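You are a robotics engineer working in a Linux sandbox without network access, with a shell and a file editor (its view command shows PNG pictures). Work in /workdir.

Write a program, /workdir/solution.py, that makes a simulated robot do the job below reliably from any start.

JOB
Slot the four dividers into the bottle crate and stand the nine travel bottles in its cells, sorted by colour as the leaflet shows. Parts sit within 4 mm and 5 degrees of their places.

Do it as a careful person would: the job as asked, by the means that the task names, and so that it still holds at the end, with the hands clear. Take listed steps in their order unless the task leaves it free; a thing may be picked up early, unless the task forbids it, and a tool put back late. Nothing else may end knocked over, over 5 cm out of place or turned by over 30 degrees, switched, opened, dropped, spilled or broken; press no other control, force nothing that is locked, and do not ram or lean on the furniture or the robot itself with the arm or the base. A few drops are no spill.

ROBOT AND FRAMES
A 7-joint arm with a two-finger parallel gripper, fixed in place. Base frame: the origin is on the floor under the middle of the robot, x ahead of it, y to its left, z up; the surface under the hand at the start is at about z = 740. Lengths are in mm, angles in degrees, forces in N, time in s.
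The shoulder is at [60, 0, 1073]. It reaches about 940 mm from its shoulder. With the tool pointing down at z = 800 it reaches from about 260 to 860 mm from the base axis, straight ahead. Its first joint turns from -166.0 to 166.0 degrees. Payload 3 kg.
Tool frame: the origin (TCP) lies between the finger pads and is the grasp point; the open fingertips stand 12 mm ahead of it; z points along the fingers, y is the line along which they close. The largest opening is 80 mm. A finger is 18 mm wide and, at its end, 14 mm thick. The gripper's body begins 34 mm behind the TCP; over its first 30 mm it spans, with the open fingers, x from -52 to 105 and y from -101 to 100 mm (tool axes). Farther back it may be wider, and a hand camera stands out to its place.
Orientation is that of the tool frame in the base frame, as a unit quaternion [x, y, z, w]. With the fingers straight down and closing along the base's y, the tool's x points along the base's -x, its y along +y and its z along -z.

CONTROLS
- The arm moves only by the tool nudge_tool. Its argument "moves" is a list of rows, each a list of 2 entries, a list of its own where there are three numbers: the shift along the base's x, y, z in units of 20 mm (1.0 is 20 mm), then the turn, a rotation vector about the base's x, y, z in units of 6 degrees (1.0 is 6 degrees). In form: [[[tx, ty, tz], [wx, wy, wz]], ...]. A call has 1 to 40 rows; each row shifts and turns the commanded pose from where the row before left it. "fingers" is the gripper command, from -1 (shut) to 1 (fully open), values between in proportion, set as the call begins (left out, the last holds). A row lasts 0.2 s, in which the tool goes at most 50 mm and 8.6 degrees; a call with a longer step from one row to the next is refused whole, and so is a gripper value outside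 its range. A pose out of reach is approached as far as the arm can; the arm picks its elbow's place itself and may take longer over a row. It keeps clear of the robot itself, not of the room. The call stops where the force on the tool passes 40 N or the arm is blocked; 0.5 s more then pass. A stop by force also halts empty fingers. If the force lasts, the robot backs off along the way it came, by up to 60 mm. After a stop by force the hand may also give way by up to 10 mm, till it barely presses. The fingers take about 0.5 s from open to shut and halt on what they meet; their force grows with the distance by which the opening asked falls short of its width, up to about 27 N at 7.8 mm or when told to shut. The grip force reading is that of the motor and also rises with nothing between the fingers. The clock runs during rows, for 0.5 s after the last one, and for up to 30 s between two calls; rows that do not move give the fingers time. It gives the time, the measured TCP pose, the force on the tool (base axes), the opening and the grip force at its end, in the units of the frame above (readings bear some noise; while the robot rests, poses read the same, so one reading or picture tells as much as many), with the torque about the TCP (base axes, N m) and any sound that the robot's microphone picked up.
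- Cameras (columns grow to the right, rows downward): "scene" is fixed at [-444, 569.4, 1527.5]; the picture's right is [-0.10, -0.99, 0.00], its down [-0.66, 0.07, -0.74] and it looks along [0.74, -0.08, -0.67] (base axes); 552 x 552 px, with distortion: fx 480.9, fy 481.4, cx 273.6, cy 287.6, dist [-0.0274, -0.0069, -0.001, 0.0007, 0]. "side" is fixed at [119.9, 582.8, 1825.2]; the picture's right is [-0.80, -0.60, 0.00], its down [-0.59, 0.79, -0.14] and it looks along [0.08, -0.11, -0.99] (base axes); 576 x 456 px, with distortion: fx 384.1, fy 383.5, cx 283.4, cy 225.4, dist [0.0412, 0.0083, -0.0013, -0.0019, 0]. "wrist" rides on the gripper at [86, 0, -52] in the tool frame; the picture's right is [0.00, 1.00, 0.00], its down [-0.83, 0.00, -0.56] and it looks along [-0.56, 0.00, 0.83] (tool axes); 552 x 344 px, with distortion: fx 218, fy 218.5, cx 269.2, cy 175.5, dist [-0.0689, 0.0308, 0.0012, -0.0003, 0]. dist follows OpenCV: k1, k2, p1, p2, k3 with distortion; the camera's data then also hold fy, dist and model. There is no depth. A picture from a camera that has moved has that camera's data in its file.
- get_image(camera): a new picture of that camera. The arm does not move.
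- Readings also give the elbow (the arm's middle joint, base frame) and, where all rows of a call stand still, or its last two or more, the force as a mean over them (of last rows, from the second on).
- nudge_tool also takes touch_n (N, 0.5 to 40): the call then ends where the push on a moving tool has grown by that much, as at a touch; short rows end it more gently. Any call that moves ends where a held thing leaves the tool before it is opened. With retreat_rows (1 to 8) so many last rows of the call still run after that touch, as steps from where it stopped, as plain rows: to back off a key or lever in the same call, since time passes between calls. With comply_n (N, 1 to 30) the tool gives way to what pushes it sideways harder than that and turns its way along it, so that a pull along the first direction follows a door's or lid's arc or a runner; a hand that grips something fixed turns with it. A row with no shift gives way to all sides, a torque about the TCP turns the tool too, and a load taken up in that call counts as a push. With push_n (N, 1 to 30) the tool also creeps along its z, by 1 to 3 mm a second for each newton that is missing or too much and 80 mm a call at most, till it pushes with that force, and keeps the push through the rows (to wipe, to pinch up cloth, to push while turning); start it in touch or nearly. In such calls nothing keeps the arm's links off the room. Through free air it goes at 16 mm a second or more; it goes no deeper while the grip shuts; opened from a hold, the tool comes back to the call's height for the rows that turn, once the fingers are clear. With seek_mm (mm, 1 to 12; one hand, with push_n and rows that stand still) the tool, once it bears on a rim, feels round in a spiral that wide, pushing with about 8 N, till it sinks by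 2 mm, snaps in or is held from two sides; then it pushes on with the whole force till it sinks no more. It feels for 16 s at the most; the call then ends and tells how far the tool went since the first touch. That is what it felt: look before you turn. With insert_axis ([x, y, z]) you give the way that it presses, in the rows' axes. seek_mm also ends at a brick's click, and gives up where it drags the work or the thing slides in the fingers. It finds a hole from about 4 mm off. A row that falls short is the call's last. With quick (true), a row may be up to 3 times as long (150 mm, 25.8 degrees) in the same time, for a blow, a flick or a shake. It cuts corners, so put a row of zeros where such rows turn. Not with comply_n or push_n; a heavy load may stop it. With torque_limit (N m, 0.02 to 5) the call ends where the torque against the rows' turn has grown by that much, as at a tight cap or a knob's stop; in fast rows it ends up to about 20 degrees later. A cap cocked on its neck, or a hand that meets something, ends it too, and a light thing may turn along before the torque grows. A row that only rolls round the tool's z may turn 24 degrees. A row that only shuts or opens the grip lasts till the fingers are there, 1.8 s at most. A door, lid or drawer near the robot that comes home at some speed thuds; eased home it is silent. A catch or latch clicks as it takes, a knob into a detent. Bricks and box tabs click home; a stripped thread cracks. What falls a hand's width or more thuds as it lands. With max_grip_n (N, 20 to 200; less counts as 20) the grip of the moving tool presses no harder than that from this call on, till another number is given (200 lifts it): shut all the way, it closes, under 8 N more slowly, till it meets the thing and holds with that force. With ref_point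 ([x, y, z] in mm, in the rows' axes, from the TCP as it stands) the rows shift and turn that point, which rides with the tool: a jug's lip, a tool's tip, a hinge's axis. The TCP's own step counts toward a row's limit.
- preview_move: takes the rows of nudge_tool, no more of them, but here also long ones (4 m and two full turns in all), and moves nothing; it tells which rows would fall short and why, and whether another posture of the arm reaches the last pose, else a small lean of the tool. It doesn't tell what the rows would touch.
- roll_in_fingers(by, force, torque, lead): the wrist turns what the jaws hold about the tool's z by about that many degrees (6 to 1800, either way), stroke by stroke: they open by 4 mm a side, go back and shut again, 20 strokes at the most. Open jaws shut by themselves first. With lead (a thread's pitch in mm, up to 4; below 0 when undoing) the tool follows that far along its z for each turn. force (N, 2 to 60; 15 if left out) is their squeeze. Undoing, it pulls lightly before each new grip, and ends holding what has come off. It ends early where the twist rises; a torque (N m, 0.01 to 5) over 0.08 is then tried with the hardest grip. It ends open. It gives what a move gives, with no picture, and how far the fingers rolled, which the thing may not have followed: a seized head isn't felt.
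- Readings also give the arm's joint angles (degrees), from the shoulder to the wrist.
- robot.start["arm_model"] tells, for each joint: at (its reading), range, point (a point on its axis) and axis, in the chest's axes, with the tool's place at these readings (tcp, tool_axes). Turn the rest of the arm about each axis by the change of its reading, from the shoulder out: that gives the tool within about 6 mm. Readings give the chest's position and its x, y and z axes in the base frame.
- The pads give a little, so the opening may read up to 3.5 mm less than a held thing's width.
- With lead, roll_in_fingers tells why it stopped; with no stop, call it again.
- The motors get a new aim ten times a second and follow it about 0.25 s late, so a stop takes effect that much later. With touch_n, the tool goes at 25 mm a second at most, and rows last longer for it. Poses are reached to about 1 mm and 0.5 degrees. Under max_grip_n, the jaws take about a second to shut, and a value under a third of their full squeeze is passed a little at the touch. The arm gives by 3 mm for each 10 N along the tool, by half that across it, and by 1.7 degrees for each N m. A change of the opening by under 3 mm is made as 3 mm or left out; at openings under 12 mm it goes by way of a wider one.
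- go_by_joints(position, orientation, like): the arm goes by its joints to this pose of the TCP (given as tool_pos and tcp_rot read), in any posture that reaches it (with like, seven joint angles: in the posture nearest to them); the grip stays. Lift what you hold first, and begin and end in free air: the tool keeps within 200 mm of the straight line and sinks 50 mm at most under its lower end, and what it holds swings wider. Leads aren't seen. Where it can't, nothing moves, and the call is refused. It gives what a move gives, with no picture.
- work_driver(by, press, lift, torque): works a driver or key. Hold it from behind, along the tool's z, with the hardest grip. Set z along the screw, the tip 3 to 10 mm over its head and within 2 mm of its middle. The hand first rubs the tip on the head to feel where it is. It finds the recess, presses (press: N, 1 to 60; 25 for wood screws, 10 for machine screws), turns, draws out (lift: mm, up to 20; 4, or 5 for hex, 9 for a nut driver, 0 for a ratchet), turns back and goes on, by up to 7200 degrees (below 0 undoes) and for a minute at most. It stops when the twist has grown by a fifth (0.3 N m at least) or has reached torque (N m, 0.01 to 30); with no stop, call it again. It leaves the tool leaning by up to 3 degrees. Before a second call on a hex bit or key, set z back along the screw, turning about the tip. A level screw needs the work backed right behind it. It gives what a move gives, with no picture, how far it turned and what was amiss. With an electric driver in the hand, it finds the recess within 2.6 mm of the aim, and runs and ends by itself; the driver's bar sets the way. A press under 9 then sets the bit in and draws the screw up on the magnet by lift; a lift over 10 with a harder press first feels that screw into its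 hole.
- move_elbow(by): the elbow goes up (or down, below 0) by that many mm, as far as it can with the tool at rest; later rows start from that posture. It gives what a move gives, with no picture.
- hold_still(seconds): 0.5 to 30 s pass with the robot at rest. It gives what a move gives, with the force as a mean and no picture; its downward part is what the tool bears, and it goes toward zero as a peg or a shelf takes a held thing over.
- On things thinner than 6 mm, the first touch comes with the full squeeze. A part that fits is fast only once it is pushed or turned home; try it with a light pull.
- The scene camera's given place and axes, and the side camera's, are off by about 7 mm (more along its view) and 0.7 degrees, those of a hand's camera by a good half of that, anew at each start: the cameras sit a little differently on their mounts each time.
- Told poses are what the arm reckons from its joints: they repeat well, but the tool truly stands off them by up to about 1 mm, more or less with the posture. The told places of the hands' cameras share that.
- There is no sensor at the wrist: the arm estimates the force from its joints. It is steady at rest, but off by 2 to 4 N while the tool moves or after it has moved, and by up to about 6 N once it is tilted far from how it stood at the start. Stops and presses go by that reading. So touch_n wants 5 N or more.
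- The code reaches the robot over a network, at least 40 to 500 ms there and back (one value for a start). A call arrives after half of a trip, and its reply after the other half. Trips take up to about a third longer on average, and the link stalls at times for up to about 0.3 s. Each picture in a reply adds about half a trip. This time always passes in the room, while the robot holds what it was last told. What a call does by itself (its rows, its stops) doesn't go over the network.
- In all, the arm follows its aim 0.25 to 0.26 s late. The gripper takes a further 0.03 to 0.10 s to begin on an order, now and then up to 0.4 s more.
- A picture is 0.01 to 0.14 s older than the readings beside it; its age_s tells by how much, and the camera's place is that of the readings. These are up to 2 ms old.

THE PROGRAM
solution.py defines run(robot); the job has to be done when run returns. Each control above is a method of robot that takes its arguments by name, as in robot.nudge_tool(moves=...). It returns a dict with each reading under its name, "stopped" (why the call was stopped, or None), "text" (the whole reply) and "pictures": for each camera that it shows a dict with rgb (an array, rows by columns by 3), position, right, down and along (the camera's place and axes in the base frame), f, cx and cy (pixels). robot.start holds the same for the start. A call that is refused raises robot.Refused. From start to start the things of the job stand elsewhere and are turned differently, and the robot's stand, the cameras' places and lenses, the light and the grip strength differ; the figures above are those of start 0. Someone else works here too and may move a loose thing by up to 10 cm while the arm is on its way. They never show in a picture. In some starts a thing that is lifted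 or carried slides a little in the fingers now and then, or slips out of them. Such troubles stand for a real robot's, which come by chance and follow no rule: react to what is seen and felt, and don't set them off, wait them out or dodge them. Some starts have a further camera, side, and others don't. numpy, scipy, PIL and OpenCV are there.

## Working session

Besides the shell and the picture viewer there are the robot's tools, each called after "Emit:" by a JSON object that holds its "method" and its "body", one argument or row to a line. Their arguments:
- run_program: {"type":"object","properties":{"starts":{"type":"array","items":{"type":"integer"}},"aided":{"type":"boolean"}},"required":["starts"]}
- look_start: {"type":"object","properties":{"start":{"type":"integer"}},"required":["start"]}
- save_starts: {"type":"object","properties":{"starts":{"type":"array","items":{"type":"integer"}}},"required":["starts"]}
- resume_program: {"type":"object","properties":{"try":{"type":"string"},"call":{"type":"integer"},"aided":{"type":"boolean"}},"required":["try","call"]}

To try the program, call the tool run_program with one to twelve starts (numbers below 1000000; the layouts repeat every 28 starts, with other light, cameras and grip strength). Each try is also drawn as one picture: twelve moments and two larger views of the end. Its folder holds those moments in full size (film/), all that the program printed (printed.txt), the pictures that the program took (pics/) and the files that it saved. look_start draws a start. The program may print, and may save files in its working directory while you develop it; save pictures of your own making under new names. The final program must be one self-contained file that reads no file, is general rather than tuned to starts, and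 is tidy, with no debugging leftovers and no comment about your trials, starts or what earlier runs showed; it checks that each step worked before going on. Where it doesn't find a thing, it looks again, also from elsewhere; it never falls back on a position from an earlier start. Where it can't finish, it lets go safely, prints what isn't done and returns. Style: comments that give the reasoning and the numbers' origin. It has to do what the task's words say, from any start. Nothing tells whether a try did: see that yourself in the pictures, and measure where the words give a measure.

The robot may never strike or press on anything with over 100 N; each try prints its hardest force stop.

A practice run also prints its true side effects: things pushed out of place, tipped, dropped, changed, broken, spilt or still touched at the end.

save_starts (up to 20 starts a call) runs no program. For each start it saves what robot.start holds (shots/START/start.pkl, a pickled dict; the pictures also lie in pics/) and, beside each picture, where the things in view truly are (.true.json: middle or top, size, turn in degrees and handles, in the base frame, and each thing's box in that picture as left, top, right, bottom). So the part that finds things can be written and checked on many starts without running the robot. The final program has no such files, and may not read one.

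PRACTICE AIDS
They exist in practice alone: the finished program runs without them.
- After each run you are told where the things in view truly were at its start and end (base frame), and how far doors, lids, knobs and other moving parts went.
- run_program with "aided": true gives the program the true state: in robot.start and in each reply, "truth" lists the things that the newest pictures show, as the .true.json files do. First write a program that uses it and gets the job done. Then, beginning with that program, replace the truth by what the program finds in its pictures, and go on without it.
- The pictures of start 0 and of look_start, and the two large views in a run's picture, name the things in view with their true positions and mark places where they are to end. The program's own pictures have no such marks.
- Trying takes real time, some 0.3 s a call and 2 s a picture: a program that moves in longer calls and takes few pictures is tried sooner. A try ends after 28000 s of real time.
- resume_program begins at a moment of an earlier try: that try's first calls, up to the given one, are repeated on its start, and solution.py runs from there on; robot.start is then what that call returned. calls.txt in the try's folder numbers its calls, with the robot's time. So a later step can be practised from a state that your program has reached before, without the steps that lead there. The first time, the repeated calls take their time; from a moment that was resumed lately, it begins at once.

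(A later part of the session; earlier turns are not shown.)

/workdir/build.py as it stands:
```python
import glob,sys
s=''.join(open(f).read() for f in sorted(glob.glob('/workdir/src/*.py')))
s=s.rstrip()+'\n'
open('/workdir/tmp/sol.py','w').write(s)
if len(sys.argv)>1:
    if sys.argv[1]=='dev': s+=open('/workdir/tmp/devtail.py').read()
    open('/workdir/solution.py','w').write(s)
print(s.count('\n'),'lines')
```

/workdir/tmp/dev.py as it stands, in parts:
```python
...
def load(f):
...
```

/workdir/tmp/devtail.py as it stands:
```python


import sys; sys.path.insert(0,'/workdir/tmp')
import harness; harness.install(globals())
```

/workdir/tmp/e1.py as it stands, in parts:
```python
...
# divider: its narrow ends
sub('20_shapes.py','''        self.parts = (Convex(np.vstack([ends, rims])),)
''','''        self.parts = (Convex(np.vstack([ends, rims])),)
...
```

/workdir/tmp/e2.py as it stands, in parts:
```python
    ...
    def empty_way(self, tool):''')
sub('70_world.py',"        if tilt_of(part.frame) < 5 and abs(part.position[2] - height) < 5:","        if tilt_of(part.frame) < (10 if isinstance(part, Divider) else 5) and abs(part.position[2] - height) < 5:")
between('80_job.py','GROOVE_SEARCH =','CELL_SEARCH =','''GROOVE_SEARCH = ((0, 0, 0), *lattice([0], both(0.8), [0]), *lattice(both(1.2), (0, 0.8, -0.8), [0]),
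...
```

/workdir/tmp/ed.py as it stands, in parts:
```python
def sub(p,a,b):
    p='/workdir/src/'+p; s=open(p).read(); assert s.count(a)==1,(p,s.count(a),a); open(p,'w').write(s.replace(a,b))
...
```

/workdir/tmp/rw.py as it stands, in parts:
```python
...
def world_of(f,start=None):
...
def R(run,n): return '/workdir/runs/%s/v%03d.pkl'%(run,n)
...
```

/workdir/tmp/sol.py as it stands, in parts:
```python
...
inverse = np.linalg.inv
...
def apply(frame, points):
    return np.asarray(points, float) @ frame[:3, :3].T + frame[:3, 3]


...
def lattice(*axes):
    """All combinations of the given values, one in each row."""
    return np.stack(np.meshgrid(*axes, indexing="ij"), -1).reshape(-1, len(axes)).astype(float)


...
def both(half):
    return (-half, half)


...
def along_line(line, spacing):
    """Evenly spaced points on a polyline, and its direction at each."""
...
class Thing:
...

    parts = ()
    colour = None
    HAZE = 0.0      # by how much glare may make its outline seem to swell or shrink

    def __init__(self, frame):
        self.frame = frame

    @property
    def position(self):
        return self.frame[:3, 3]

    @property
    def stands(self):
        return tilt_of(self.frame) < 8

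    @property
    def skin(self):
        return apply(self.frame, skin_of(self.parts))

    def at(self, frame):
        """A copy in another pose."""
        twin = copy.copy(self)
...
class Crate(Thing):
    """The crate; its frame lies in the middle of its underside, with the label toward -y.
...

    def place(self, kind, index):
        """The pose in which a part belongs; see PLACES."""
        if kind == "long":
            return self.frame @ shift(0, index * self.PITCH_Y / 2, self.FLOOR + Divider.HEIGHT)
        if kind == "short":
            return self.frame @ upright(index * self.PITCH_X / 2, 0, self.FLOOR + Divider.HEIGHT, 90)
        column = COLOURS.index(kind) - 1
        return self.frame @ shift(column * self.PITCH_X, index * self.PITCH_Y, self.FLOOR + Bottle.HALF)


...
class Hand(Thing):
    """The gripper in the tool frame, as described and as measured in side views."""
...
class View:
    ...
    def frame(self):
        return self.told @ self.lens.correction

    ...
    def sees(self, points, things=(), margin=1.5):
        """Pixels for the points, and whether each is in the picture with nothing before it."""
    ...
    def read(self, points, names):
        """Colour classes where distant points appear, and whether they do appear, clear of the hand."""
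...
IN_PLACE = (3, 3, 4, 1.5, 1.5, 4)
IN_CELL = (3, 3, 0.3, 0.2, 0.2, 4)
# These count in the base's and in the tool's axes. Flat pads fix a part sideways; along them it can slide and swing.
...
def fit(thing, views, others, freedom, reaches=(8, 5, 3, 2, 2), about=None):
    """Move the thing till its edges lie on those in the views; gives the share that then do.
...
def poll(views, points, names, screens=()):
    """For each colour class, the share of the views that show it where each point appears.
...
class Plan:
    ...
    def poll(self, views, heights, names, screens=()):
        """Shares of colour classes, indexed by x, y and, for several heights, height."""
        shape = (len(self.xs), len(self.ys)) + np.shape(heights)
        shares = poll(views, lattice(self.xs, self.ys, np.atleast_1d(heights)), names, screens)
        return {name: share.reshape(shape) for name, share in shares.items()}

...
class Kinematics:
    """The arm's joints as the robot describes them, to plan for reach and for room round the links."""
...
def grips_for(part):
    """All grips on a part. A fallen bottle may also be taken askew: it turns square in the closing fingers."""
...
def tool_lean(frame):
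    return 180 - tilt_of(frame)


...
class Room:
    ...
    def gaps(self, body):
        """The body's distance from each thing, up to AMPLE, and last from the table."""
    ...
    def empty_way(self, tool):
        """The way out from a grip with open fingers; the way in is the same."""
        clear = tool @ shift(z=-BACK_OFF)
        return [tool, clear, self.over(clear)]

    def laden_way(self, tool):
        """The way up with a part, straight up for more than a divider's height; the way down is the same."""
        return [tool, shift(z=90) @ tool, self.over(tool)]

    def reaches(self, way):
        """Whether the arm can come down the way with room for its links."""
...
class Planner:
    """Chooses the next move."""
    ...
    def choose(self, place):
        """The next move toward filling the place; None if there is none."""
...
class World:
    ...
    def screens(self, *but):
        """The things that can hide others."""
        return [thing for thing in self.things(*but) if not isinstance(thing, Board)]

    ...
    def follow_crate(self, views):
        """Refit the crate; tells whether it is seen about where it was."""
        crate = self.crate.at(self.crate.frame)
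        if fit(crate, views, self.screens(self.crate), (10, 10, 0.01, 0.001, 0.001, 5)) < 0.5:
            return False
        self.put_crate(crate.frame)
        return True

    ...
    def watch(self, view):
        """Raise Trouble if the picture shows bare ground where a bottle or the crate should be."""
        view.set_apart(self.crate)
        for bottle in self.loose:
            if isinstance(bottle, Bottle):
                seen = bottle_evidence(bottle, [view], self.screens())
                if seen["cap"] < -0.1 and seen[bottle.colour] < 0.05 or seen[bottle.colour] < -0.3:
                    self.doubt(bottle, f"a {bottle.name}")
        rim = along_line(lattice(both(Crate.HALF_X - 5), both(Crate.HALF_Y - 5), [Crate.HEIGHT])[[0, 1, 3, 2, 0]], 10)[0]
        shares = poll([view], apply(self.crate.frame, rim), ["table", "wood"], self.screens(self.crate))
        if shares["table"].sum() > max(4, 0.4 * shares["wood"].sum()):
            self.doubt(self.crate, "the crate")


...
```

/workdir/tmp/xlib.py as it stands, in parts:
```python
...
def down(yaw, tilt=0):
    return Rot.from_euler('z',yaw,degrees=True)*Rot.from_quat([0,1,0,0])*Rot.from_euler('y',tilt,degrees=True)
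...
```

```bash
cd /workdir; cat src/80_job.py; cat tmp/harness.py
```

```text
# ---------------------------------------------------------------------------- the job

# For lowering a part: how far over its seat it first meets something, by how much its foot may
# then be off along and across it, and where to try next (x, y, yaw) if it lands on a rim.
Entry = namedtuple("Entry", "height play search")
GROOVE_SEARCH = ((0, 0, 0), *lattice([0], both(0.8), [0]), *lattice(both(1.2), (0, 0.8, -0.8), [0]),
                 *lattice([0], [0], both(0.5)), *lattice([0], both(1.6), [0]), *lattice(both(2.4), [0], [0]))
CELL_SEARCH = ((0, 0, 0), (0, 0, 0), (3, 0, 0), (-3, 0, 0), (0, 2.5, 0), (0, -2.5, 0))
ENTRIES = {"long": Entry(Crate.HEIGHT - Crate.FLOOR, (0.5, 0.4), GROOVE_SEARCH),    # grooves leave 0.7 mm a side
           "short": Entry(Divider.HEIGHT, (0.5, 0.4), GROOVE_SEARCH),
           **dict.fromkeys(COLOURS, Entry(Divider.HEIGHT, (1.5, 1.5), CELL_SEARCH))}    # cells leave 3 mm a side


class Job:
    """Looks, plans one move, makes it and checks it, till all places are filled."""

    STEPS = 60          # the job takes 13 moves, and up to 4 more for each fallen bottle
    OFF_CENTRE = 2.9    # the job's 4 mm, less twice the error of the measurement

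    def __init__(self, robot):
        self.arm, self.world = Arm(robot), World()
        self.planner = Planner(self.arm.model, self.world)
        self.scout = Scout(self.arm, self.world, self.planner)
        self.sure = False           # whether the world is known well enough to plan in it
        self.reseated = Counter()   # by place

    def refit(self, part, views):
        """Follow a resting part over the table. A few views do not tell its height and tilt well."""
        screens, divider = self.world.screens(part), isinstance(part, Divider)
        freedom, about = (IN_RACK, None) if divider else (RESTING, pose(part.position))
        fit(part, views, screens, freedom, (12, 8, 5, 3, 2), about)
        still_there = fit(part.at(part.frame), views[-1:], screens, freedom, (2,), about) > 0.3
        if not still_there or divider and divider_quality(part, views, screens) < 0.2:
            raise Trouble(f"the {part.name} is no longer where it was")
        if part in self.world.loose:
            self.world.settle(part)

    def approach(self, move):
        """Look from aside, look from near and bring the fingers to the part. Tells whether the plan held on those looks."""
        world, arm, scout, part, grip = self.world, self.arm, self.scout, move.part, move.grip
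        room, views = self.planner.room(part, tight=True), []
        scout.go_over(room.beside(room.empty_way(part.frame @ grip.frame)[1]))
        arm.set_fingers(move.opening)
        for stage in (1, 0):
            views.append(scout.look())
            world.watch(views[-1])
            self.refit(part, views)
            way = room.empty_way(part.frame @ grip.frame)
            if not room.admits(part, way[0], move.opening):
                return False
            arm.move(way[stage + 1])
            scout.way_out = way[stage + 1:]
            # A fingertip may find the ground, or a rack's rail, a little early.
            if not arm.feel(way[stage]) and gap_between(arm.tool, way[0])[0] > 6:
                raise Trouble(f"the hand met something on its way to the {part.name}")
        return True

    def drag(self, move):
        arm = self.arm
        if arm.feel(shift(z=-12) @ arm.aim):
            raise Trouble(f"the fingers did not find the {move.part.name}")
        arm.attempt(shift(*(move.goal.frame[:3, 3] - move.part.position)) @ arm.aim, pace=0.15, push_n=arm.TOUCH)
        self.scout.way_out = [shift(z=BACK_OFF) @ arm.aim]
        self.world.remove(move.part)
        self.sure = False

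    def pick(self, move):
        world, arm, part, grip = self.world, self.arm, move.part, move.grip
        arm.grip()
        if not (arm.holding and grip.width - 7 < arm.opening < grip.width + 4):
            arm.set_fingers(move.opening)
            raise Trouble(f"the fingers missed the {part.name}")
        # The pads centre the part between them; along them it stays as the tool's real pose has met it.
        off = inverse(part.frame @ grip.frame) @ arm.tool
        held = grip.held @ shift(x=off[0, 3], z=off[2, 3]) @ turn(Y, rotation_vector(off)[1])
        world.remove(part)
        world.held, world.grip = part, grip._replace(held=held)
        self.planner.parked.discard(part)
        self.scout.way_out = self.planner.room().laden_way(arm.aim)[1:]
        arm.move(shift(z=25) @ arm.aim, pace=0.1)

    def aim_held(self, frame):
        """The pose to command so that the held part comes to a frame, allowing for the arm's present error."""
        return frame @ self.world.grip.held @ inverse(self.arm.tool) @ self.arm.aim

    def set_aside(self, goal):
        """Carry the held part to a free spot, low over the table if there is a way, and set it down by feel."""
        world, arm, scout, part = self.world, self.arm, self.scout, self.world.held
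        room, tool = self.planner.room(tight=True), goal.frame @ world.grip.held
        shortcut = scout.way_out and room.shortcut(part, world.grip, shift(z=-25) @ arm.aim, tool)
        if shortcut:
            scout.way_out = []
            arm.move(*shortcut, pace=0.3)
        else:
            scout.go_over(room.over(tool))
        scout.way_out = room.laden_way(tool)[1:]
        world.watch(scout.look())
        way = [tool] if shortcut else [scout.way_out[0], tool]
        if not arm.feel(*way) and gap_between(arm.tool, tool)[0] > 30:      # it may have slid down a little
            raise Trouble(f"the {part.name} met something on its way down")

    def carry(self, goal):
        """Bring the held part over its place; gives the goal, revised for how the part then lies in the fingers."""
        world, scout, part = self.world, self.scout, self.world.held
        scout.go_over(self.planner.room().over(goal.frame @ world.grip.held))
        view = scout.look_at_held()
        world.watch(view)
        if not world.follow_crate([view]):
            world.doubt(world.crate, "the crate")
        room = self.planner.room(tight=True)
        for other in self.planner.place_goals(goal.place):
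            if gap_between(other.frame, goal.frame)[1] < 90 and room.can_leave(part, world.grip, other):
                scout.way_out = room.laden_way(other.frame @ world.grip.held)[1:]
                self.arm.move(scout.way_out[-1])
                return other
        raise Trouble(f"the {part.name} has shifted in the fingers")

    def lower(self, goal):
        """Bring the held part down into its place, steering by pictures that show both it and the crate.

        The camera's errors then cancel. Where the part lands on a rim, it is lifted and tried a little to the side.
        """
        world, arm, part = self.world, self.arm, self.world.held
        entry, in_crate = ENTRIES[part.kind], inverse(world.crate.frame) @ goal.frame
        hover = entry.height + 6 - goal.drop

        def target(height, offset=(0, 0, 0)):
            return shift(z=height) @ world.crate.frame @ in_crate @ upright(*offset[:2], 0, offset[2])

        def look():
            world.follow_crate([self.scout.look_at_held()])     # where bottles hide the crate, it stays as it was seen

        if not arm.feel(*(target(height) @ world.grip.held for height in (90, hover + 12))):
            raise Trouble(f"the {part.name} met something on its way down")
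        for offset in entry.search:
            for _ in range(4):
                arm.settle(self.aim_held(target(hover, offset)))
                look()
                off = apply(inverse(target(hover, offset)) @ part.frame, part.foot) - part.foot
                if np.all(np.abs(off[:, :2]) < entry.play):
                    break
            seat = self.aim_held(target(0, offset))
            if arm.feel(seat) or gap_between(arm.tool, seat)[0] < 3:
                return
            look()      # it may have slid down in the fingers, and be home already
            if part.position[2] < target(3)[2, 3]:
                return
            arm.move(shift(z=target(hover + 4)[2, 3] - part.position[2]) @ arm.aim, pace=0.3)
        raise Trouble(f"the {part.name} did not go down into its place")

    def release(self):
        world, arm, part = self.world, self.arm, self.world.held
        arm.set_fingers(world.grip.width + RELEASE)
        world.held = None
        world.loose.append(part)
        self.scout.way_out = self.planner.room().empty_way(arm.aim)[1:]
        arm.move(self.scout.way_out.pop(0), pace=0.3)

    def check_centring(self, places, views):
        """A cell has more play than the job allows: a bottle that stands too far to one side is to be set in again."""
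        world = self.world
        for place in places:
            if place[0] in COLOURS and self.reseated[place] < 2:
                part, frame = world.placed[place], world.measure(place, views)
                if gap_between(frame, part.frame)[0] > self.OFF_CENTRE:
                    self.reseated[place] += 1
                    world.remove(part)
                    world.loose.append(part.at(frame))

    def check(self, part, goal):
        """See from near, and from higher up and aside, that a part has stayed where it was let go."""
        world, arm, scout = self.world, self.arm, self.scout
        part.frame = shift(z=-goal.drop) @ goal.frame
        arm.set_fingers(60)
        views = [scout.look()]
        scout.way_out.append(self.planner.room(tight=True).beside(scout.way_out[-1]))
        scout.rise()
        views.append(scout.look())
        if fit(part, views, world.screens(part), IN_PLACE, (10, 6, 4, 3, 2)) < 0.3:
            raise Trouble(f"the {part.name} has not stayed where it was put")
        world.settle(part)
        if goal.place in world.placed:
            world.follow_crate(views)
            self.check_centring([goal.place], views)
        elif goal.place:
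            raise Trouble(f"the {part.name} does not sit in its place")
        elif part.stands:
            self.planner.parked.add(part)

    def put(self, goal):
        part = self.world.held
        if goal.place:
            goal = self.carry(goal)
            self.lower(goal)
        else:
            self.set_aside(goal)
        self.release()
        self.check(part, goal)

    def make(self, move):
        self.planner.failures.append((move.part.position, move.grip.frame))
        try:
            if not self.approach(move):
                return
            if not move.grip.width:
                return self.drag(move)
            self.pick(move)
        except Trouble:
            self.world.remove(move.part)    # it is searched for afresh, as it may have been seen wrongly
            raise
        self.put(move.goal)
        self.planner.failures.pop()

    def let_go(self):
        """Set the held part down by feel on a free spot, however it lies in the fingers."""
        _, x, y, azimuth = self.planner.room().free_spots(self.arm.tool[:3, 3])[0]
        over = pointing_down((x, y, self.world.table.height + CARRY), azimuth)
        self.scout.go_over(over)
        self.arm.feel(shift(z=20 - CARRY) @ over)
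        self.world.held.frame = self.arm.tool @ inverse(self.world.grip.held)
        self.release()

    def go_on_with_held(self, place, setbacks):
        """After a setback, try the place again. Then a bottle is put aside, to be gripped anew."""
        hopeful = setbacks <= (2 if isinstance(self.world.held, Bottle) else 4)
        goal = setbacks <= 4 and self.planner.goal_for_held(place if hopeful else None)
        if goal:
            self.put(goal)
        else:
            self.let_go()
            raise Trouble("a part had to be set down")

    def inspect(self):
        """A last look at the filled crate; tells whether all is well."""
        world = self.world
        views = self.scout.look_at_crate(((0, 25), (-60, 0), (60, 15)), CARRY - 40)
        world.follow_crate(views)
        world.review(views)
        if world.undone():
            raise Trouble("a bottle is not seen in its place")
        self.check_centring(PLACES, views)
        return not world.undone()

    def work(self):
        world, setbacks = self.world, 0
        fruitless = Counter()       # by kind: how often no move was found
        for _ in range(self.STEPS):
            try:
                if not self.sure:
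                    self.scout.survey()
                    self.sure = True
                if not world.undone() and self.inspect():
                    return
                # A bottle that cannot be had may come to light once the others are out of the way.
                place = min(world.undone(), key=lambda place: place[0] in COLOURS and fruitless[place[0]] // 2)
                if fruitless[place[0]] >= 4:
                    return
                if world.held:
                    self.go_on_with_held(place, setbacks)
                    continue
                move, setbacks = self.planner.choose(place), 0
                if not move:
                    fruitless[place[0]] += 1
                    raise Trouble(f"no way was found to fetch a {place[0]} part")
                self.make(move)
            except (Trouble, self.arm.robot.Refused) as trouble:
                print(f"Looking again: {trouble}.")
                self.sure, setbacks = False, setbacks + 1
                if not self.arm.holding:
                    world.held = None
                if setbacks > 8:
                    return

    def finish(self):
        """Leave the hand empty and clear of everything."""
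        try:
            if self.world.held:
                self.let_go()
            self.scout.rise()
        except (Trouble, self.arm.robot.Refused) as trouble:
            print(f"The hand could not be cleared: {trouble}.")


def run(robot):
    job = Job(robot)
    job.work()
    job.finish()
    if job.world.undone():
        print("Not in place:", ", ".join(kind + (" divider" if kind in DIVIDERS else " bottle") for kind, _ in job.world.undone()))
"""dev instrumentation: logs to trace.txt, saves views"""
import time,pickle,traceback,numpy as np,cv2,os
np.set_printoptions(precision=2,suppress=True,linewidth=200)
def install(G):
    Job,Arm,World,Scout,Planner=G['Job'],G['Arm'],G['World'],G['Scout'],G['Planner']; S=dict(t0=time.time(),truth=[],n=0,t=0,job=None,views=[],call=0)
    out=open('trace.txt','w')
    def log(*a): print('%4d %4d c%d'%(time.time()-S['t0'],S['t'],S['call']),*a,file=out,flush=True)
    G['log']=log
    def err(th):
        D=isinstance(th,G['Divider']); name='crate' if isinstance(th,G['Crate']) else getattr(th,'kind',None)
        c=G['apply'](th.frame,(0,0,-35 if D else 27 if name=='crate' else 0))
        T=[t for t in S['truth'] if name and name in t['name']]
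        s='%s@%s tilt%.1f'%(name,c.round(1),G['tilt_of'](th.frame))
        if T:
            t=min(T,key=lambda t:np.linalg.norm(c-t['centre']))
            s+=' err%s yaw%.1f ttilt%s'%(((c-t['centre'])@th.frame[:3,:3]).round(1),G['wrap'](G['heading'](th.frame[:3,0])-t['yaw'],180),t['tilt'])
        return s
    class R:
        def __init__(s,r): s.r=r; s.start=r.start; s.Refused=r.Refused
        def __getattr__(s,k):
            f=getattr(s.r,k)
            def g(**kw):
                S['call']+=1
                try: x=f(**kw)
                except s.r.Refused as e: log('   ! refused',k,str(e)[:80],{a:np.round(b,2) for a,b in kw.items() if a!='moves'},S.get('joints')); raise
                S['t']=x.get('t',S['t']); S['joints']=x.get('joint angles')
                if k=='get_image': S['truth']=x.get('truth',[]); S['pic']=x['pictures']['wrist']
                elif x.get('stopped') or any('reach' in kk or 'sound' in kk for kk in x): log('   !',k,(x.get('stopped') or '').replace('the force on the tool changed by as much as was asked','TOUCH').split(';')[0],[ (kk,x[kk]) for kk in x if 'reach' in kk or 'sound' in kk],x['tool_pos'],x['wrist_force'],x['ft_torque'],x['finger_gap'])
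                return x
            return g
    def wrapm(cls,name,before=None,after=None):
        f=getattr(cls,name)
        def g(self,*a,**k):
            if before: before(self,*a,**k)
            r=f(self,*a,**k)
            if after: after(self,r,*a,**k)
            return r
        setattr(cls,name,g)
    def after_look(j,v,*a,**k):
        v.raw=S['pic']['rgb']; v.n=S['n']; S['n']+=1; S['last']=v
        pickle.dump(dict(pic=S['pic'],tool=j.arm.tool,opening=j.arm.opening,truth=S['truth'],lens=j.world.lens.__dict__,
             things=[(type(t).__name__,getattr(t,'kind',None),t.frame) for t in j.world.things()],
             table=j.world.table and (j.world.table.outline.corners,j.world.table.height),held=j.world.held and (type(j.world.held).__name__,j.world.held.kind,j.world.held.frame)),open('v%03d.pkl'%v.n,'wb'))
    wrapm(Scout,'look',after=after_look)
    wrapm(Scout,'survey',lambda j:log('survey from v%d'%S['n']),lambda j,r:log('surveyed to v%d'%S['n'],dict(+j.world.missing()),np.round(j.azimuths),'table %.1f'%j.world.table.height,'boards',len(j.world.boards),bool(j.world.leaflet),[(p.kind,round(G['tilt_of'](p.frame))) for p in j.world.loose if G['tilt_of'](p.frame)>5]))
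    def pm(j,m,place):
        if not m: return log('NOMOVE',place)
        t=m.part.frame@m.grip.frame; u=m.goal.frame@m.grip.held
        log('MOVE',place,m.part.kind,m.part.position.round(),'tilt %d'%G['tilt_of'](m.part.frame),'grip',m.grip.frame[:3,3].round(),'w %d'%m.grip.width,'open %d'%m.opening,'lean %d/%d'%(G['tool_lean'](t),G['tool_lean'](u)),'->',m.goal.place,m.goal.frame[:3,3].round(),'tilt %d'%G['tilt_of'](m.goal.frame),'d%d'%m.goal.drop)
    wrapm(Planner,'choose',after=pm)
    f0=G['fit']
    def fit(th,views,*a,**k):
        b=th.frame; r=f0(th,views,*a,**k)
        if S.get('quiet'): S['shares'].append(r)
        if 0<len(views)<=3 and hasattr(views[-1],'n') and not S.get('quiet'):
            d=G['inverse'](b)@th.frame
            log('   fit v%d'%views[-1].n,'%.2f'%r,'d',np.r_[d[:3,3],G['rotation_vector'](d)].round(1),err(th))
        return r
    G['fit']=fit
    def lb(j): S['quiet']=True; S['h0']=j.world.grip.held
    def la(j,r):
        S['quiet']=False; d=j.world.grip.held; d=G['inverse'](d)@S['h0']
        log('   held v%d'%r.n,'%.2f/%d'%(max(S['shares']),len(S['shares'])),'d',np.r_[d[:3,3],G['rotation_vector'](d)].round(1),err(j.world.held)); S['shares']=[]
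    wrapm(Scout,'look_at_held',lb,la); S['shares']=[]
    wrapm(G['Room'],'shortcut',after=lambda s,r,*a:log('   shortcut',r and len(r)))
    wrapm(Arm,'grip',after=lambda a,r:log('   grip',a.opening,a.force))
    wrapm(Arm,'set_fingers',after=lambda a,r,o:None)
    def am(w,r,place,views):
        F=w.crate.place(*place); T=[t for t in S['truth'] if 'travel' in t['name']]; C=[t for t in S['truth'] if 'crate' in t['name']]; e=''
        if T and C:
            t=min(T,key=lambda t:np.linalg.norm(F[:3,3]-t['centre'])); Fc=G['upright'](*C[0]['centre'],C[0]['yaw']+(0 if abs(G['wrap'](C[0]['yaw']-G['heading'](F[:3,0])))<90 else 180))
            p=G['apply'](G['inverse'](Fc),t['centre']); e='true(%.1f,%.1f) yaw %.1f'%(G['wrap'](p[0],61),G['wrap'](p[1],40),G['wrap'](t['yaw']-C[0]['yaw'],180))
        d=G['inverse'](F)@r; log('   CELL',place,'(%.1f,%.1f) yaw %.1f'%(d[0,3],d[1,3],G['heading'](d[:3,0])),e)
    wrapm(World,'measure',after=am)
    run0=G['run']; pr=print
    def myprint(*a): S['quiet']=False; S['shares']=[]; log('PRINT',*a)
    G['print']=myprint
    def run(robot):
        try: run0(R(robot))
        except BaseException: log(traceback.format_exc()); raise
        log('END')
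    G['run']=run
```

```bash
cd /workdir; ls runs | wc -l; for r in runs/01[3-6]*; do grep -B3 "long divider does not sit" $r/trace.txt | cut -c1-190; done | head -40; echo; grep -h "slipped out" -B12 runs/*/trace.txt | grep -c MOVE; echo; cat tmp/sm.py; cat tmp/rw.py
```

```text
41
  77  113 c65    held v21 0.94/1 d [ 0.2 -0.3  0.1 -0.  -0.   0.1] long@[301.  399.7 835. ] tilt0.2 err[-0.5  0.5 -0. ] yaw0.1 ttilt0
  77  113 c65    fit v21 0.99 d [ 0.  -0.3  0.  -0.  -0.  -0. ] crate@[286.6 385.5 766.6] tilt0.0 err[ 0.1  0.8 -0.4] yaw0.1 ttilt0
  81  123 c72    fit v23 0.92 d [ 1.3  0.4  5.1  0.1 -0.7 -0.1] long@[302.5 398.3 788.7] tilt0.7 err[1.6 0.6 4.7] yaw0.0 ttilt0
  81  123 c72 PRINT Looking again: the long divider does not sit in its place.
--
 129  199 c119    held v41 0.87/1 d [-0.4 -0.7 -0.   0.   0.  -0. ] long@[272.7 371.5 835.5] tilt0.2 err[0.2 0.8 0.5] yaw0.2 ttilt0
 129  199 c119    fit v41 0.99 d [ 0.3 -0.2  0.   0.   0.  -0.1] crate@[286.8 385.5 766.6] tilt0.0 err[ 0.2  0.9 -0.4] yaw0.1 ttilt0
 135  209 c126    fit v43 0.82 d [ 0.3  0.5  4.1 -0.3 -0.4  0.1] long@[273.2 370.7 787.7] tilt0.5 err[1.  0.6 3.7] yaw0.2 ttilt0
 135  209 c126 PRINT Looking again: the long divider does not sit in its place.
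 214  320 c172    held v62 0.97/1 d [ 0.2  0.2 -0.1 -0.   0.  -0. ] long@[271.9 442.7 835.2] tilt0.4 err[-0.1  0.3  0.2] yaw-0.1 ttilt0
 214  320 c172    fit v62 0.98 d [ 0.1 -0.2  0.   0.   0.   0. ] crate@[286.  456.4 766.8] tilt0.0 err[ 0.5 -0.4 -0.2] yaw0.1 ttilt0
 218  330 c179    fit v64 0.94 d [-0.3  0.4  4.5  1.2 -0.7 -0.1] long@[270.8 441.5 788.3] tilt1.4 err[0.5 1.2 4.3] yaw-0.1 ttilt0
 218  330 c179 PRINT Looking again: the long divider does not sit in its place.

24

"""compact summary of runs: one token per move, troubles spelled out"""
import sys,re,glob
for pat in sys.argv[1:]:
  for d in sorted(glob.glob('/workdir/runs/'+pat+'*')):
    out=[]; cells={}
    for l in open(d+'/trace.txt'):
        c=re.search(r' c(\d+) ',l); c=c and c.group(1)
        if ' MOVE ' in l:
            m=re.search(r"\) (\w+) \[.*?\] tilt (\d+) grip .* w (\d+) .*lean (\S+) -> (None|\('\w+', (-?\d)\)).*tilt (\d+) d(\d+)",l)
            k,t,w,le,pl,row,t2,dr=m.groups()
            out.append('%s%s%s%s%s'%(k[0],row if row else '~' if w=='0' else '*' if int(t2)<8 else '_','x' if 44<int(w)<51 else '','(t%s)'%t if int(t)>8 else '','d'+dr if int(dr)>2 else ''))
        elif 'NOMOVE' in l: out.append('NOMOVE')
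        elif 'PRINT' in l and 'no way was' not in l: out.append('\n     c%s[%s]'%(c,l.split('PRINT ')[1].replace('Looking again: ','').replace('is no longer where it was','GONE').strip()[:70]))
        elif 'surveyed' in l:
            m=re.search(r'to v(\d+) (\{.*?\}).*boards (\d) (\w+) (.*)',l); out.append('<v%s%s%s%s%s>'%(m[1],m[2].replace('{}',''),'' if m[3]=='2' else ' b'+m[3],'' if m[4]=='True' else ' NOLEAF',re.sub(r"[()'\[\], ]|ink|eal|range",'',m[5]).join('  ').rstrip()))
        elif 'refused' in l: out.append('REFUSED')
        elif '! nudge' in l: out.append('!' if 'TOUCH' in l else '\n     c%s!!%s'%(c,l.split('nudge_tool')[1][:50]))
        elif '! go_by' in l: out.append('!!go')
        elif ' held ' in l:
            v=[float(x) for x in re.search(r'd \[(.*?)\]',l)[1].split()]
            if max(map(abs,v[:3]))>4 or max(map(abs,v[3:]))>4: out.append('slid(c%s %.0f,%.0f,r%.0f,%.0f)'%(c,v[0],v[2],v[4],v[5]))
        elif 'CELL' in l:
            m=re.search(r"CELL \('(\w)\w+', (-?\d)\) \((\S+),(\S+)\) yaw (\S+)",l); cells[m[1]+m[2]]=((float(m[3])**2+float(m[4])**2)**.5,abs(float(m[5])))
        elif 'Traceback' in l: out.append('CRASH')
        elif ' END' in l: out.append('END %ss'%l.split()[0])
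    print(d.split('/')[-1],' '.join(out),'| off %.1f yaw %.1f'%tuple(max(v[i] for v in cells.values()) for i in (0,1)) if cells else '')
"""rebuild a world from a saved view"""
from dev import *
START=pickle.load(open('/workdir/shots/12/start.pkl','rb')) if glob.glob('/workdir/shots/12/start.pkl') else None
def world_of(f,start=None):
    d=pickle.load(open(f,'rb')); w=World(); w.lens.__dict__.update(d['lens'])
    for c,k,fr in d['things']:
        if c=='Crate': w.crate=Crate(fr)
        elif c=='Leaflet': w.leaflet=Leaflet(fr)
        elif c=='Board': w.boards.append(Board(fr))
        else: w.loose.append((Bottle if c=='Bottle' else Divider)(fr,k))
    for p in list(w.loose):
        for pl in PLACES:
            if pl[0]==p.kind and w.crate and w.sits_in(p,pl): w.loose.remove(p); w.placed[pl]=p; break
    w.table=d.get('table') and Table(d['table'][0])
    if w.table: w.table.height=d['table'][1]
    return w,d
def view_of(f,lens=None):
    d=pickle.load(open(f,'rb'))
    if lens is None: lens=Lens(); lens.__dict__.update(d['lens'])
    v=View(d['pic'],lens,[Hand(d['tool'],d['opening'],False)]); v.raw=d['pic']['rgb']; v.d=d
    return v
def mk(c,k,fr): return {'Crate':Crate,'Leaflet':Leaflet,'Board':Board}[c](fr) if k is None else (Bottle if c=='Bottle' else Divider)(fr,k)
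def truth_part(d,kind,near):
    T=[t for t in d['truth'] if kind in t['name']]
    return min(T,key=lambda t:np.linalg.norm(np.array(t['centre'])-near))
def R(run,n): return '/workdir/runs/%s/v%03d.pkl'%(run,n)
def crop(v,im,p,half=(110,110),scale=2):
    c=(v.project(np.array([p],float))[0][0]*scale).astype(int); h=np.array(half)*scale
    c=np.clip(c,h,np.array(im.shape[1::-1])-h); return im[c[1]-h[1]:c[1]+h[1],c[0]-h[0]:c[0]+h[0]]grep: runs/014_start25/trace.txt: No such file or directory
grep: runs/015_start122/trace.txt: No such file or directory
grep: runs/015_start135/trace.txt: No such file or directory
```

```bash
cd /workdir; python3 - <<'E'
import glob,re,collections
for f in sorted(glob.glob('runs/*/trace.txt')):
    L=open(f).read().split('\n'); kind=None; holds=collections.Counter(); slips=collections.Counter(); slides=collections.Counter()
    for l in L:
        m=re.search(r"MOVE \(.*?\) (\w+)",l)
        if m: kind='D' if m.group(1) in('long','short') else 'B'
        if '   grip ' in l: holds[kind]+=1
        if 'slipped out' in l: slips[kind]+=1
    if holds: print(f.split('/')[1],dict(holds),dict(slips))
E
```

```text
009_start12 {'D': 4, 'B': 12} {'B': 2}
010_start0 {'D': 4, 'B': 11} {}
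010_start1 {'D': 7, 'B': 2} {}
010_start12 {'D': 4, 'B': 9} {}
010_start2 {'D': 4, 'B': 12} {}
011_start1 {'D': 4, 'B': 16} {}
011_start12 {'D': 5} {}
012_start12 {'D': 4, 'B': 9} {}
012_start25 {'B': 24, 'D': 4} {'B': 3}
012_start3 {'B': 19, 'D': 4} {}
012_start6 {'B': 30} {}
013_start12 {'D': 4, 'B': 12} {'B': 1}
013_start25 {'B': 23, 'D': 5} {'B': 4}
013_start3 {'B': 12, 'D': 4} {}
013_start6 {'B': 13, 'D': 4} {}
016_start122 {'D': 4, 'B': 18} {'B': 3}
016_start135 {'D': 4, 'B': 13} {'B': 1}
016_start35 {'B': 2, 'D': 2} {'D': 1}
016_start44 {'B': 21, 'D': 4} {'B': 2}
016_start74 {'B': 26, 'D': 4} {'B': 4}
016_start76 {'B': 9, 'D': 4} {}
```

```bash
cd /workdir; python3 tmp/sm.py 016; grep -n -B6 -A3 "teal bottle is no longer" runs/016_start44/trace.txt | cut -c1-200 | head -30; cat tmp/dev.py | head -50; cat tmp/a5.py; cat tmp/a11.py; cat tmp/psim.py
```

```text
016_start122 <v17> l1 
     c72[the long divider does not sit in its place.] <v36> l-1 
     c126[the long divider does not sit in its place.] <v56> s1 s-1 ! p1 p-1 p0 t1 t-1 !!go 
     c313[the part slipped out of the fingers.] <v108 t91> o* t_(t90) 
     c369!! stopped in row 6: the held thing left the tool [] 
     c369[the part slipped out of the fingers.] <v127 t91> t_(t91) ! t-1 !!go 
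     c428[the part slipped out of the fingers.] <v146 t91t69> t*(t68) t-1 t_(t91) t_(t90) t*(t91) t0x slid(c568 1,0,r-0,-4) o1 o-1 o0x END 630s | off 1.9 yaw 3.3
016_start135 <v23> l1 l-1 s1 ! s-1 p1 p-1 p0 slid(c236 -0,6,r1,0) t1 slid(c261 -1,15,r1,-1) t-1 t0x o1 o-1 
     c359!! stopped in row 3: the held thing left the tool [] 
     c359[the part slipped out of the fingers.] <v118 o91> o~(t91) ! ! <v138 o92> o_(t91) o-1 
     c480[the crate GONE.] <v164 o91> 
     c543[the crate GONE.] <v183 o91> o_(t90) o*(t90) o0x END 644s | off 1.8 yaw 1.6
016_start35 <v20 p91t91> t~(t90) ! <v37 p91t91> t_(t90) t*(t90) l1 
     c151!! stopped in row 3: the held thing left the tool [] 
     c151[the part slipped out of the fingers.] <v95{'long': 1} p91> l1 ! ! NOMOVE <v156{'long': 1} p91> NOMOVE <v201{'long': 1} p91> NOMOVE <v246{'long': 1} p91> NOMOVE <v291{'long': 1} p91> 
     c654[Not in place: long divider, short divider, short divider, pink bottle,] END 669s 
016_start44 <v17 p91t91o91o43> o*(t43) t_(t90) t*(t91) 
     c94[a teal bottle GONE.] <v41 p91o91t91> t_(t90) ! t*(t91) l1 l-1 s1 s-1 slid(c252 3,5,r-1,0) ! ! ! p1 p-1 p_(t90) p_(t93) 
     c364!! stopped in row 4: the held thing left the tool [] 
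     c364[the part slipped out of the fingers.] <v120 o91p91> p_(t90) p*(t89) 
     c421!! stopped in row 6: the held thing left the tool [] 
     c421[the part slipped out of the fingers.] <v139 o91p91> p_(t90) p*(t89) p0 slid(c500 -1,8,r1,0) t1 t-1 t0x o1 o-1 o_(t90) o*(t90) o0x END 671s | off 1.6 yaw 1.0
016_start74 <v17 p91t91> p_(t90) t~(t91) ! <v36 p91t91> t_(t91) 
     c117!! stopped in row 6: the held thing left the tool [] 
     c117[the part slipped out of the fingers.] <v51 p90t91> l1 l-1 slid(c180 2,7,r-0,0) ! ! ! ! s1 s-1 p1 p-1 slid(c312 -2,6,r-0,1) o* p_(t90) p*(t90) p0 t1 t-1 t_(t91) 
     c476[the teal bottle has not stayed where it was put.] <v154 t91> t_(t90) t*(t90) 
     c532!! stopped in row 5: the held thing left the tool [] 
     c532[the part slipped out of the fingers.] <v173 t91> t_(t90) t*(t90) t0x o1 
     c635!! stopped in row 6: the held thing left the tool [] 
     c635[the part slipped out of the fingers.] <v203 o91> o_(t90) o1 !!go 
     c693[the part slipped out of the fingers.] <v222 o91o90> o_(t90) o1 o_(t90) o*(t89) o-1 o*(t90) o0x END 803s | off 2.2 yaw 3.0
016_start76 <v29 p91t51> t*(t51) l1 l-1 
     c123[the long divider GONE.] <v56 p92> l-1 
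     c179[the long divider does not sit in its place.] <v77 p93> s1 s-1 p1 p-1 NOMOVE <v114 p93> NOMOVE <v126 p92> t1 t-1 t0 o1 o-1 o0x NOMOVE <v174 p92> NOMOVE <v186 p93> 
     c548[Not in place: pink bottle] END 707s | off 1.9 yaw 2.9
16- 111  165 c76    grip 49.8 [-0.5  0.   0.2]
17- 112  167 c77    shortcut 21
18- 126  197 c88    fit v26 0.81 d [-0.1  0.2  0.2  1.9 -0.1  0.1] teal@[539.7 520.  754.3] tilt91.9 err[-1.  -0.7 -0. ] yaw0.2 ttilt90
19- 126  197 c88 MOVE ('long', 1) teal [540. 520. 754.] tilt 91 grip [ 0.  4. 38.] w 52 open 61 lean 46/45 -> None [480. 520. 807.] tilt 0 d1
20- 128  202 c91    fit v27 0.80 d [-0.2 -0.  -0.8 -0.  -0.4  0. ] teal@[540.4 520.5 754.3] tilt91.9 err[-1.3 -0.8 -0.8] yaw-0.2 ttilt90
21- 128  202 c91    fit v27 0.80 d [-0.  -0.   0.  -0.   0.2 -0. ] teal@[540.4 520.5 754.2] tilt91.9 err[-1.3 -0.8 -0.8] yaw-0.1 ttilt90
22: 132  216 c94 PRINT Looking again: a teal bottle is no longer where it was.
23- 132  216 c94 survey from v29
24- 154  251 c120 surveyed to v41 {} [17. 39. 61. 83.] table 739.1 boards 2 True [('pink', 91), ('orange', 91), ('teal', 91)]
25- 157  251 c120 MOVE ('long', 1) teal [462. 518. 754.] tilt 90 grip [0. 5. 0.] w 52 open 70 lean 1/0 -> None [540. 520. 756.] tilt 89 d1
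import sys,pickle,glob,time,json
sys.path.insert(0,'/workdir/tmp')
from sol import *
np.set_printoptions(precision=2,suppress=True,linewidth=170)
from mont import mont
def load(f):
    log=pickle.load(open(f,'rb')); lens=Lens(); views=[]; T={}
    for r in log:
        if 'wrist' not in r['pictures']: continue
        q=r['reading']; tool=pose(q['tool_pos'],Rotation.from_quat(q['tcp_rot']).as_matrix())
        h=Hand(tool,q['finger_gap'],False)
        v=View(r['pictures']['wrist'],lens,[h]); v.raw=r['pictures']['wrist']['rgb']; views.append(v)
        for t in r.get('truth',[]): T[(t['name'],tuple(t['centre']))]=t
    return lens,views,list(T.values())
def draw(v,things,scale=2,reach=None):
    im=cv2.resize(v.raw[:,:,::-1],None,fx=scale,fy=scale,interpolation=cv2.INTER_CUBIC)
    for t in things:
        pts,rates,off,cl,_=match_edges(t,v,things,reach or 2)
        for p,o,c in zip(v.project(pts)[0],off,cl):
            cv2.circle(im,tuple(int(round(x*8)) for x in (p+.5)*scale-.5),8,(0,255,0) if abs(o)<1 and c>.1 else (0,0,255),-1,cv2.LINE_AA,3)
    return im
PAL={'table':(0,120,0),'teal':(255,255,0),'pink':(255,0,255),'orange':(0,140,255),'wood':(0,40,100),'board':(100,160,160),'neutral':(255,255,255)}
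def classim(v):
    return np.clip(sum(v.classes[k][...,None]*np.array(c) for k,c in PAL.items()),0,255).astype(np.uint8)
from rw import *
def top(w,fn,extra=()):
    im=np.full((700,700,3),255,np.uint8)
    f=lambda p:np.c_[700-(p[:,1]-100)*0.8,700-(p[:,0]+50)*0.8].astype(np.int32)
    cv2.polylines(im,[cv2.convexHull(f(w.table.outline.corners))],True,(0,150,0))
    for t in w.things():
        cv2.polylines(im,[cv2.convexHull(f(t.skin))],True,{'pink':(200,0,255),'teal':(200,200,0),'orange':(0,140,255)}.get(t.colour,(90,90,90)),1)
        if isinstance(t,Bottle): cv2.circle(im,tuple(f(apply(t.frame,[(0,0,60)]))[0].tolist()),3,(0,0,0),-1)
    cv2.circle(im,tuple(f(np.array([[60,0]]))[0].tolist()),8,(0,0,0))
    return im
if __name__=='__main__':
    ims=[top(world_of(R('013_start3',n))[0],0) for n in (21,103)]
    cv2.imwrite('a.png',cv2.resize(np.hstack(ims),None,fx=.8,fy=.8,interpolation=cv2.INTER_AREA))
from a5 import *
ims=[top(world_of(R('016_start76',n))[0],0) for n in (30,115)]
cv2.imwrite('a.png',cv2.resize(np.hstack(ims),None,fx=.7,fy=.7,interpolation=cv2.INTER_AREA))
w,d=world_of(R('016_start76',115)); st=pickle.load(open('/workdir/shots/20/start.pkl','rb')); K=Kinematics(st); P=Planner(K,w)
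b=[p for p in w.loose if not p.stands][0]; print(b.frame, [t for t in d['truth'] if 'pink' in t['name']])
room=P.room(b); print('gaps',[(type(t).__name__,round(g,1)) for t,g in zip(room.things,room.gaps(b)) if g<25])
print('presses',sum(room.opening_for(b,g)[0]==0 for g in presses_for(b)),'goals',len(room.dragging_goals(b)))
G=[g for g in grips_for(b) if tool_lean(b.frame@g.frame)<52]; print(len(G),sum(np.isfinite(room.opening_for(b,g)[0]) for g in G))
print('hand ok',sum(np.all(room.gaps(Hand(b.frame@g.frame,g.width+9))>=2) for g in G),'reach ok',sum(room.reaches(room.empty_way(b.frame@g.frame)) for g in G))
"""offline planning from a run's surveyed world"""
from rw import *
def sim(run,verbose=True):
    run,_,k=run.partition(':')
    tr=open('/workdir/runs/%s/trace.txt'%run).read(); n=int(tr.split('surveyed to v')[1].split()[0])
    w,d=world_of(R(run,int(k) if k else n)); st=pickle.load(open('/workdir/shots/%d/start.pkl'%(int(run.split('start')[1])%28),'rb'))
    K=Kinematics(st); P=Planner(K,w); out=[]
    for k in range(30):
        if not w.undone(): break
        t=time.time(); pl=w.undone()[0]; m=P.choose(pl)
        if not m: out.append('NONE %s %.0fs'%(pl,time.time()-t)); break
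        a=m.part.frame@m.grip.frame; b=m.goal.frame@m.grip.held
        sc='' if m.goal.place or not m.grip.width else ' sc' if P.room(m.part,tight=True).shortcut(m.part,m.grip,a,b) else ' high'
        drop=m.goal.drop
        out.append('%s%s[c%.1f w%d/%d z%d l%d/%d%s%s%s]'%(m.part.kind[0],m.goal.place[1] if m.goal.place else '*' if tilt_of(m.goal.frame)<8 else '_',m.cost%100 if m.cost<50 else m.cost-100,m.grip.width,m.opening,m.grip.frame[2,3],tool_lean(a),tool_lean(b),' d%d'%drop if drop and drop>2 else '',sc,' %.0fs'%(time.time()-t) if time.time()-t>3 else ''))
        w.remove(m.part); P.parked.discard(m.part); m.part.frame=m.goal.frame if not m.goal.place else w.crate.place(*m.goal.place); w.loose.append(m.part); w.settle(m.part)
        if not m.goal.place and m.part.stands: P.parked.add(m.part)
    print(run,' '.join(out))
if __name__=='__main__':
    for r in sys.argv[1:]: sim(r)
```

```bash
cd /workdir; cat tmp/ed.py; python3 - <<'E'
import sys; sys.path.insert(0,'tmp')
from ed import *
sub('35_fit','IN_CELL = (3, 3, 0.3, 0.2, 0.2, 4)','SEATED = (3, 3, 0.3, 0.2, 0.2, 4)')
sub('70_world','IN_CELL','SEATED')
sub('80_job','''        if fit(part, views, world.screens(part), IN_PLACE, (10, 6, 4, 3, 2)) < 0.3:''','''        # Edge-on, pictures hardly tell a divider's height; the hand does, if it has followed it all the way down.
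        freedom = SEATED if isinstance(part, Divider) and goal.drop < 1 else IN_PLACE
        if fit(part, views, world.screens(part), freedom, (10, 6, 4, 3, 2)) < 0.3:''')
sub('80_job','freedom, (2,), about) > 0.3','freedom, (2,), about) > 0.5')
sub('80_job','''        if not world.follow_crate([view]):
            world.doubt''','''        if not world.follow_crate([view]) and view.sees(world.crate.rim)[1].mean() > 0.2:
            world.doubt''')
sub('70_world','''        rim = along_line(lattice(both(Crate.HALF_X - 5), both(Crate.HALF_Y - 5), [Crate.HEIGHT])[[0, 1, 3, 2, 0]], 10)[0]
        shares = poll([view], apply(self.crate.frame, rim), ["table", "wood"], self.screens(self.crate))''','''        shares = poll([view], self.crate.rim, ["table", "wood"], self.screens(self.crate))''')
sub('20_shapes','''    def place(self, kind, index):''','''    @property
    def rim(self):
        """Points along the middle of the walls' tops."""
        corners = lattice(both(self.HALF_X - self.WALL / 2), both(self.HALF_Y - self.WALL / 2), [self.HEIGHT])
        return apply(self.frame, along_line(corners[[0, 1, 3, 2, 0]], 10)[0])

    def place(self, kind, index):''')
E
python3 build.py dev; cd tmp; python3 a11.py
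```

```text
def sub(p,a,b):
    p='/workdir/src/'+p; s=open(p).read(); assert s.count(a)==1,(p,s.count(a),a); open(p,'w').write(s.replace(a,b))
def between(p,a,b,new):
    p='/workdir/src/'+p; s=open(p).read(); i=s.index(a); j=s.index(b,i) if b else len(s); open(p,'w').write(s[:i]+new+s[j:])
2093 lines
[[ -0.12  -0.05  -0.99 306.98]
 [ -0.99  -0.03   0.13 304.15]
 [ -0.03   1.    -0.05 754.8 ]
 [  0.     0.     0.     1.  ]] [{'name': 'pink travel bottle', 'centre': [271.0, 530.0, 815.0], 'size': [52.0, 30.0, 133.0], 'yaw': 137.0, 'tilt': 0, 'foot_top_z': [749.0, 882.0]}, {'name': 'pink travel bottle', 'centre': [307.0, 305.0, 755.0], 'size': [52.0, 30.0, 133.0], 'yaw': -97.0, 'tilt': 90, 'foot_top_z': [739.0, 770.0]}, {'name': 'pink travel bottle', 'centre': [214.0, 471.0, 815.0], 'size': [52.0, 30.0, 133.0], 'yaw': 137.0, 'tilt': 0, 'foot_top_z': [749.0, 882.0]}]
gaps [('Crate', np.float64(6.1)), ('Board', np.float64(12.5))]
presses 23 goals 0
465 0
hand ok 0 reach ok 273Traceback (most recent call last):
  File "<stdin>", line 3, in <module>
  File "/workdir/tmp/ed.py", line 2, in sub
    p='/workdir/src/'+p; s=open(p).read(); assert s.count(a)==1,(p,s.count(a),a); open(p,'w').write(s.replace(a,b))
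                           ~~~~^^^
FileNotFoundError: [Errno 2] No such file or directory: '/workdir/src/35_fit'
```

View /workdir/tmp/a.png

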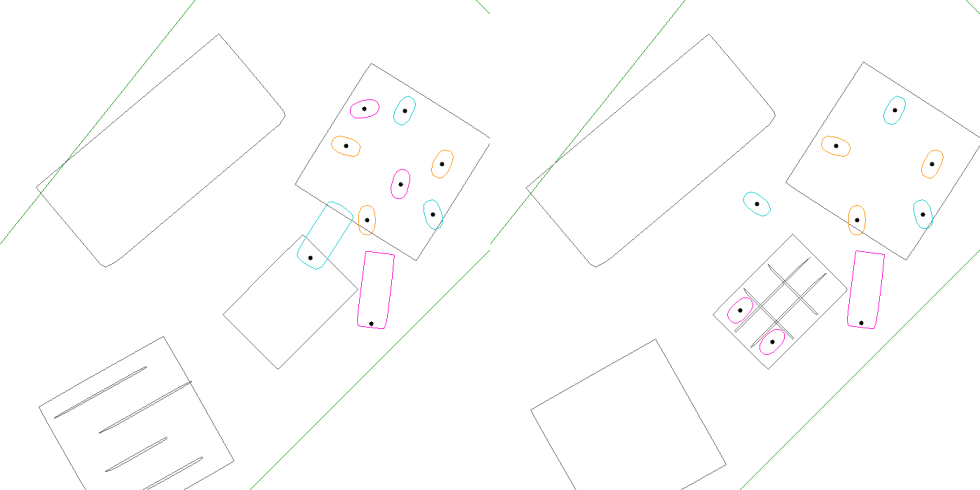

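```bash
cd /workdir; sed -i 's#/workdir/src/.+p#/workdir/src/'"'"'+p+'"'"'.py'"'"'#' tmp/ed.py; cat tmp/ed.py; python3 - <<'E'
import sys; sys.path.insert(0,'tmp')
from ed import *
sub('35_fit','IN_CELL = (3, 3, 0.3, 0.2, 0.2, 4)','SEATED = (3, 3, 0.3, 0.2, 0.2, 4)')
sub('70_world','IN_CELL','SEATED')
sub('80_job','''        if fit(part, views, world.screens(part), IN_PLACE, (10, 6, 4, 3, 2)) < 0.3:''','''        # Edge-on, pictures hardly tell a divider's height; the hand does, if it has followed it all the way down.
        freedom = SEATED if isinstance(part, Divider) and goal.drop < 1 else IN_PLACE
        if fit(part, views, world.screens(part), freedom, (10, 6, 4, 3, 2)) < 0.3:''')
sub('80_job','freedom, (2,), about) > 0.3','freedom, (2,), about) > 0.5')
sub('80_job','''        if not world.follow_crate([view]):
            world.doubt''','''        if not world.follow_crate([view]) and view.sees(world.crate.rim)[1].mean() > 0.2:
            world.doubt''')
sub('70_world','''        rim = along_line(lattice(both(Crate.HALF_X - 5), both(Crate.HALF_Y - 5), [Crate.HEIGHT])[[0, 1, 3, 2, 0]], 10)[0]
        shares = poll([view], apply(self.crate.frame, rim), ["table", "wood"], self.screens(self.crate))''','''        shares = poll([view], self.crate.rim, ["table", "wood"], self.screens(self.crate))''')
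sub('20_shapes','''    def place(self, kind, index):''','''    @property
    def rim(self):
        """Points along the middle of the walls' tops."""
        corners = lattice(both(self.HALF_X - self.WALL / 2), both(self.HALF_Y - self.WALL / 2), [self.HEIGHT])
        return apply(self.frame, along_line(corners[[0, 1, 3, 2, 0]], 10)[0])

    def place(self, kind, index):''')
E
python3 build.py dev; cd tmp; cat > a12.py <<'E'
from a5 import *
w,d=world_of(R('016_start76',35)); st=pickle.load(open('/workdir/shots/20/start.pkl','rb')); K=Kinematics(st); P=Planner(K,w)
b=[p for p in w.loose if not p.stands and p.kind=='pink'][0]
room=P.room(b)
G=[g for g in grips_for(b) if tool_lean(b.frame@g.frame)<52]
C=Counter()
for g in G:
    tool=b.frame@g.frame; span=2*np.abs(apply(inverse(tool),b.skin)[:,1]).max()
    gp=room.gaps(Hand(tool,span+9)); bad=tuple(sorted({(getattr(t,'kind',None) or type(t).__name__) for t,x in zip(room.things+['table'],gp) if x<2.3}))
    C[bad,room.reaches(room.empty_way(tool)) and room.reaches(room.laden_way(tool))]+=1
for k,v in C.most_common(): print(k,v)
print(P.choose(('long',1)).part.kind)
E
python3 a12.py
```

```text
def sub(p,a,b):
    p='/workdir/src/'+p+'.py'; s=open(p).read(); assert s.count(a)==1,(p,s.count(a),a); open(p,'w').write(s.replace(a,b))
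def between(p,a,b,new):
    p='/workdir/src/'+p+'.py'; s=open(p).read(); i=s.index(a); j=s.index(b,i) if b else len(s); open(p,'w').write(s[:i]+new+s[j:])
2100 lines
(('Crate', 'str'), True) 204
(('Crate', 'str'), False) 109
(('str',), False) 54
(('Crate', 'orange', 'str'), True) 33
(('str',), True) 26
(('Crate',), True) 19
(('Crate',), False) 6
(('Crate', 'orange'), True) 6
(('Board', 'Crate', 'orange', 'pink', 'str'), True) 3
(('Board', 'orange', 'pink', 'str', 'teal'), True) 3
(('orange', 'str', 'teal'), True) 2
(('orange', 'str'), True) 2
(('str', 'teal'), True) 2
(('orange', 'str', 'teal'), False) 2
(('Crate', 'orange', 'pink', 'teal'), True) 1
(('Crate', 'orange', 'pink', 'str', 'teal'), True) 1
(('orange', 'pink', 'str', 'teal'), True) 1
(('Crate', 'orange', 'str'), False) 1
long
```

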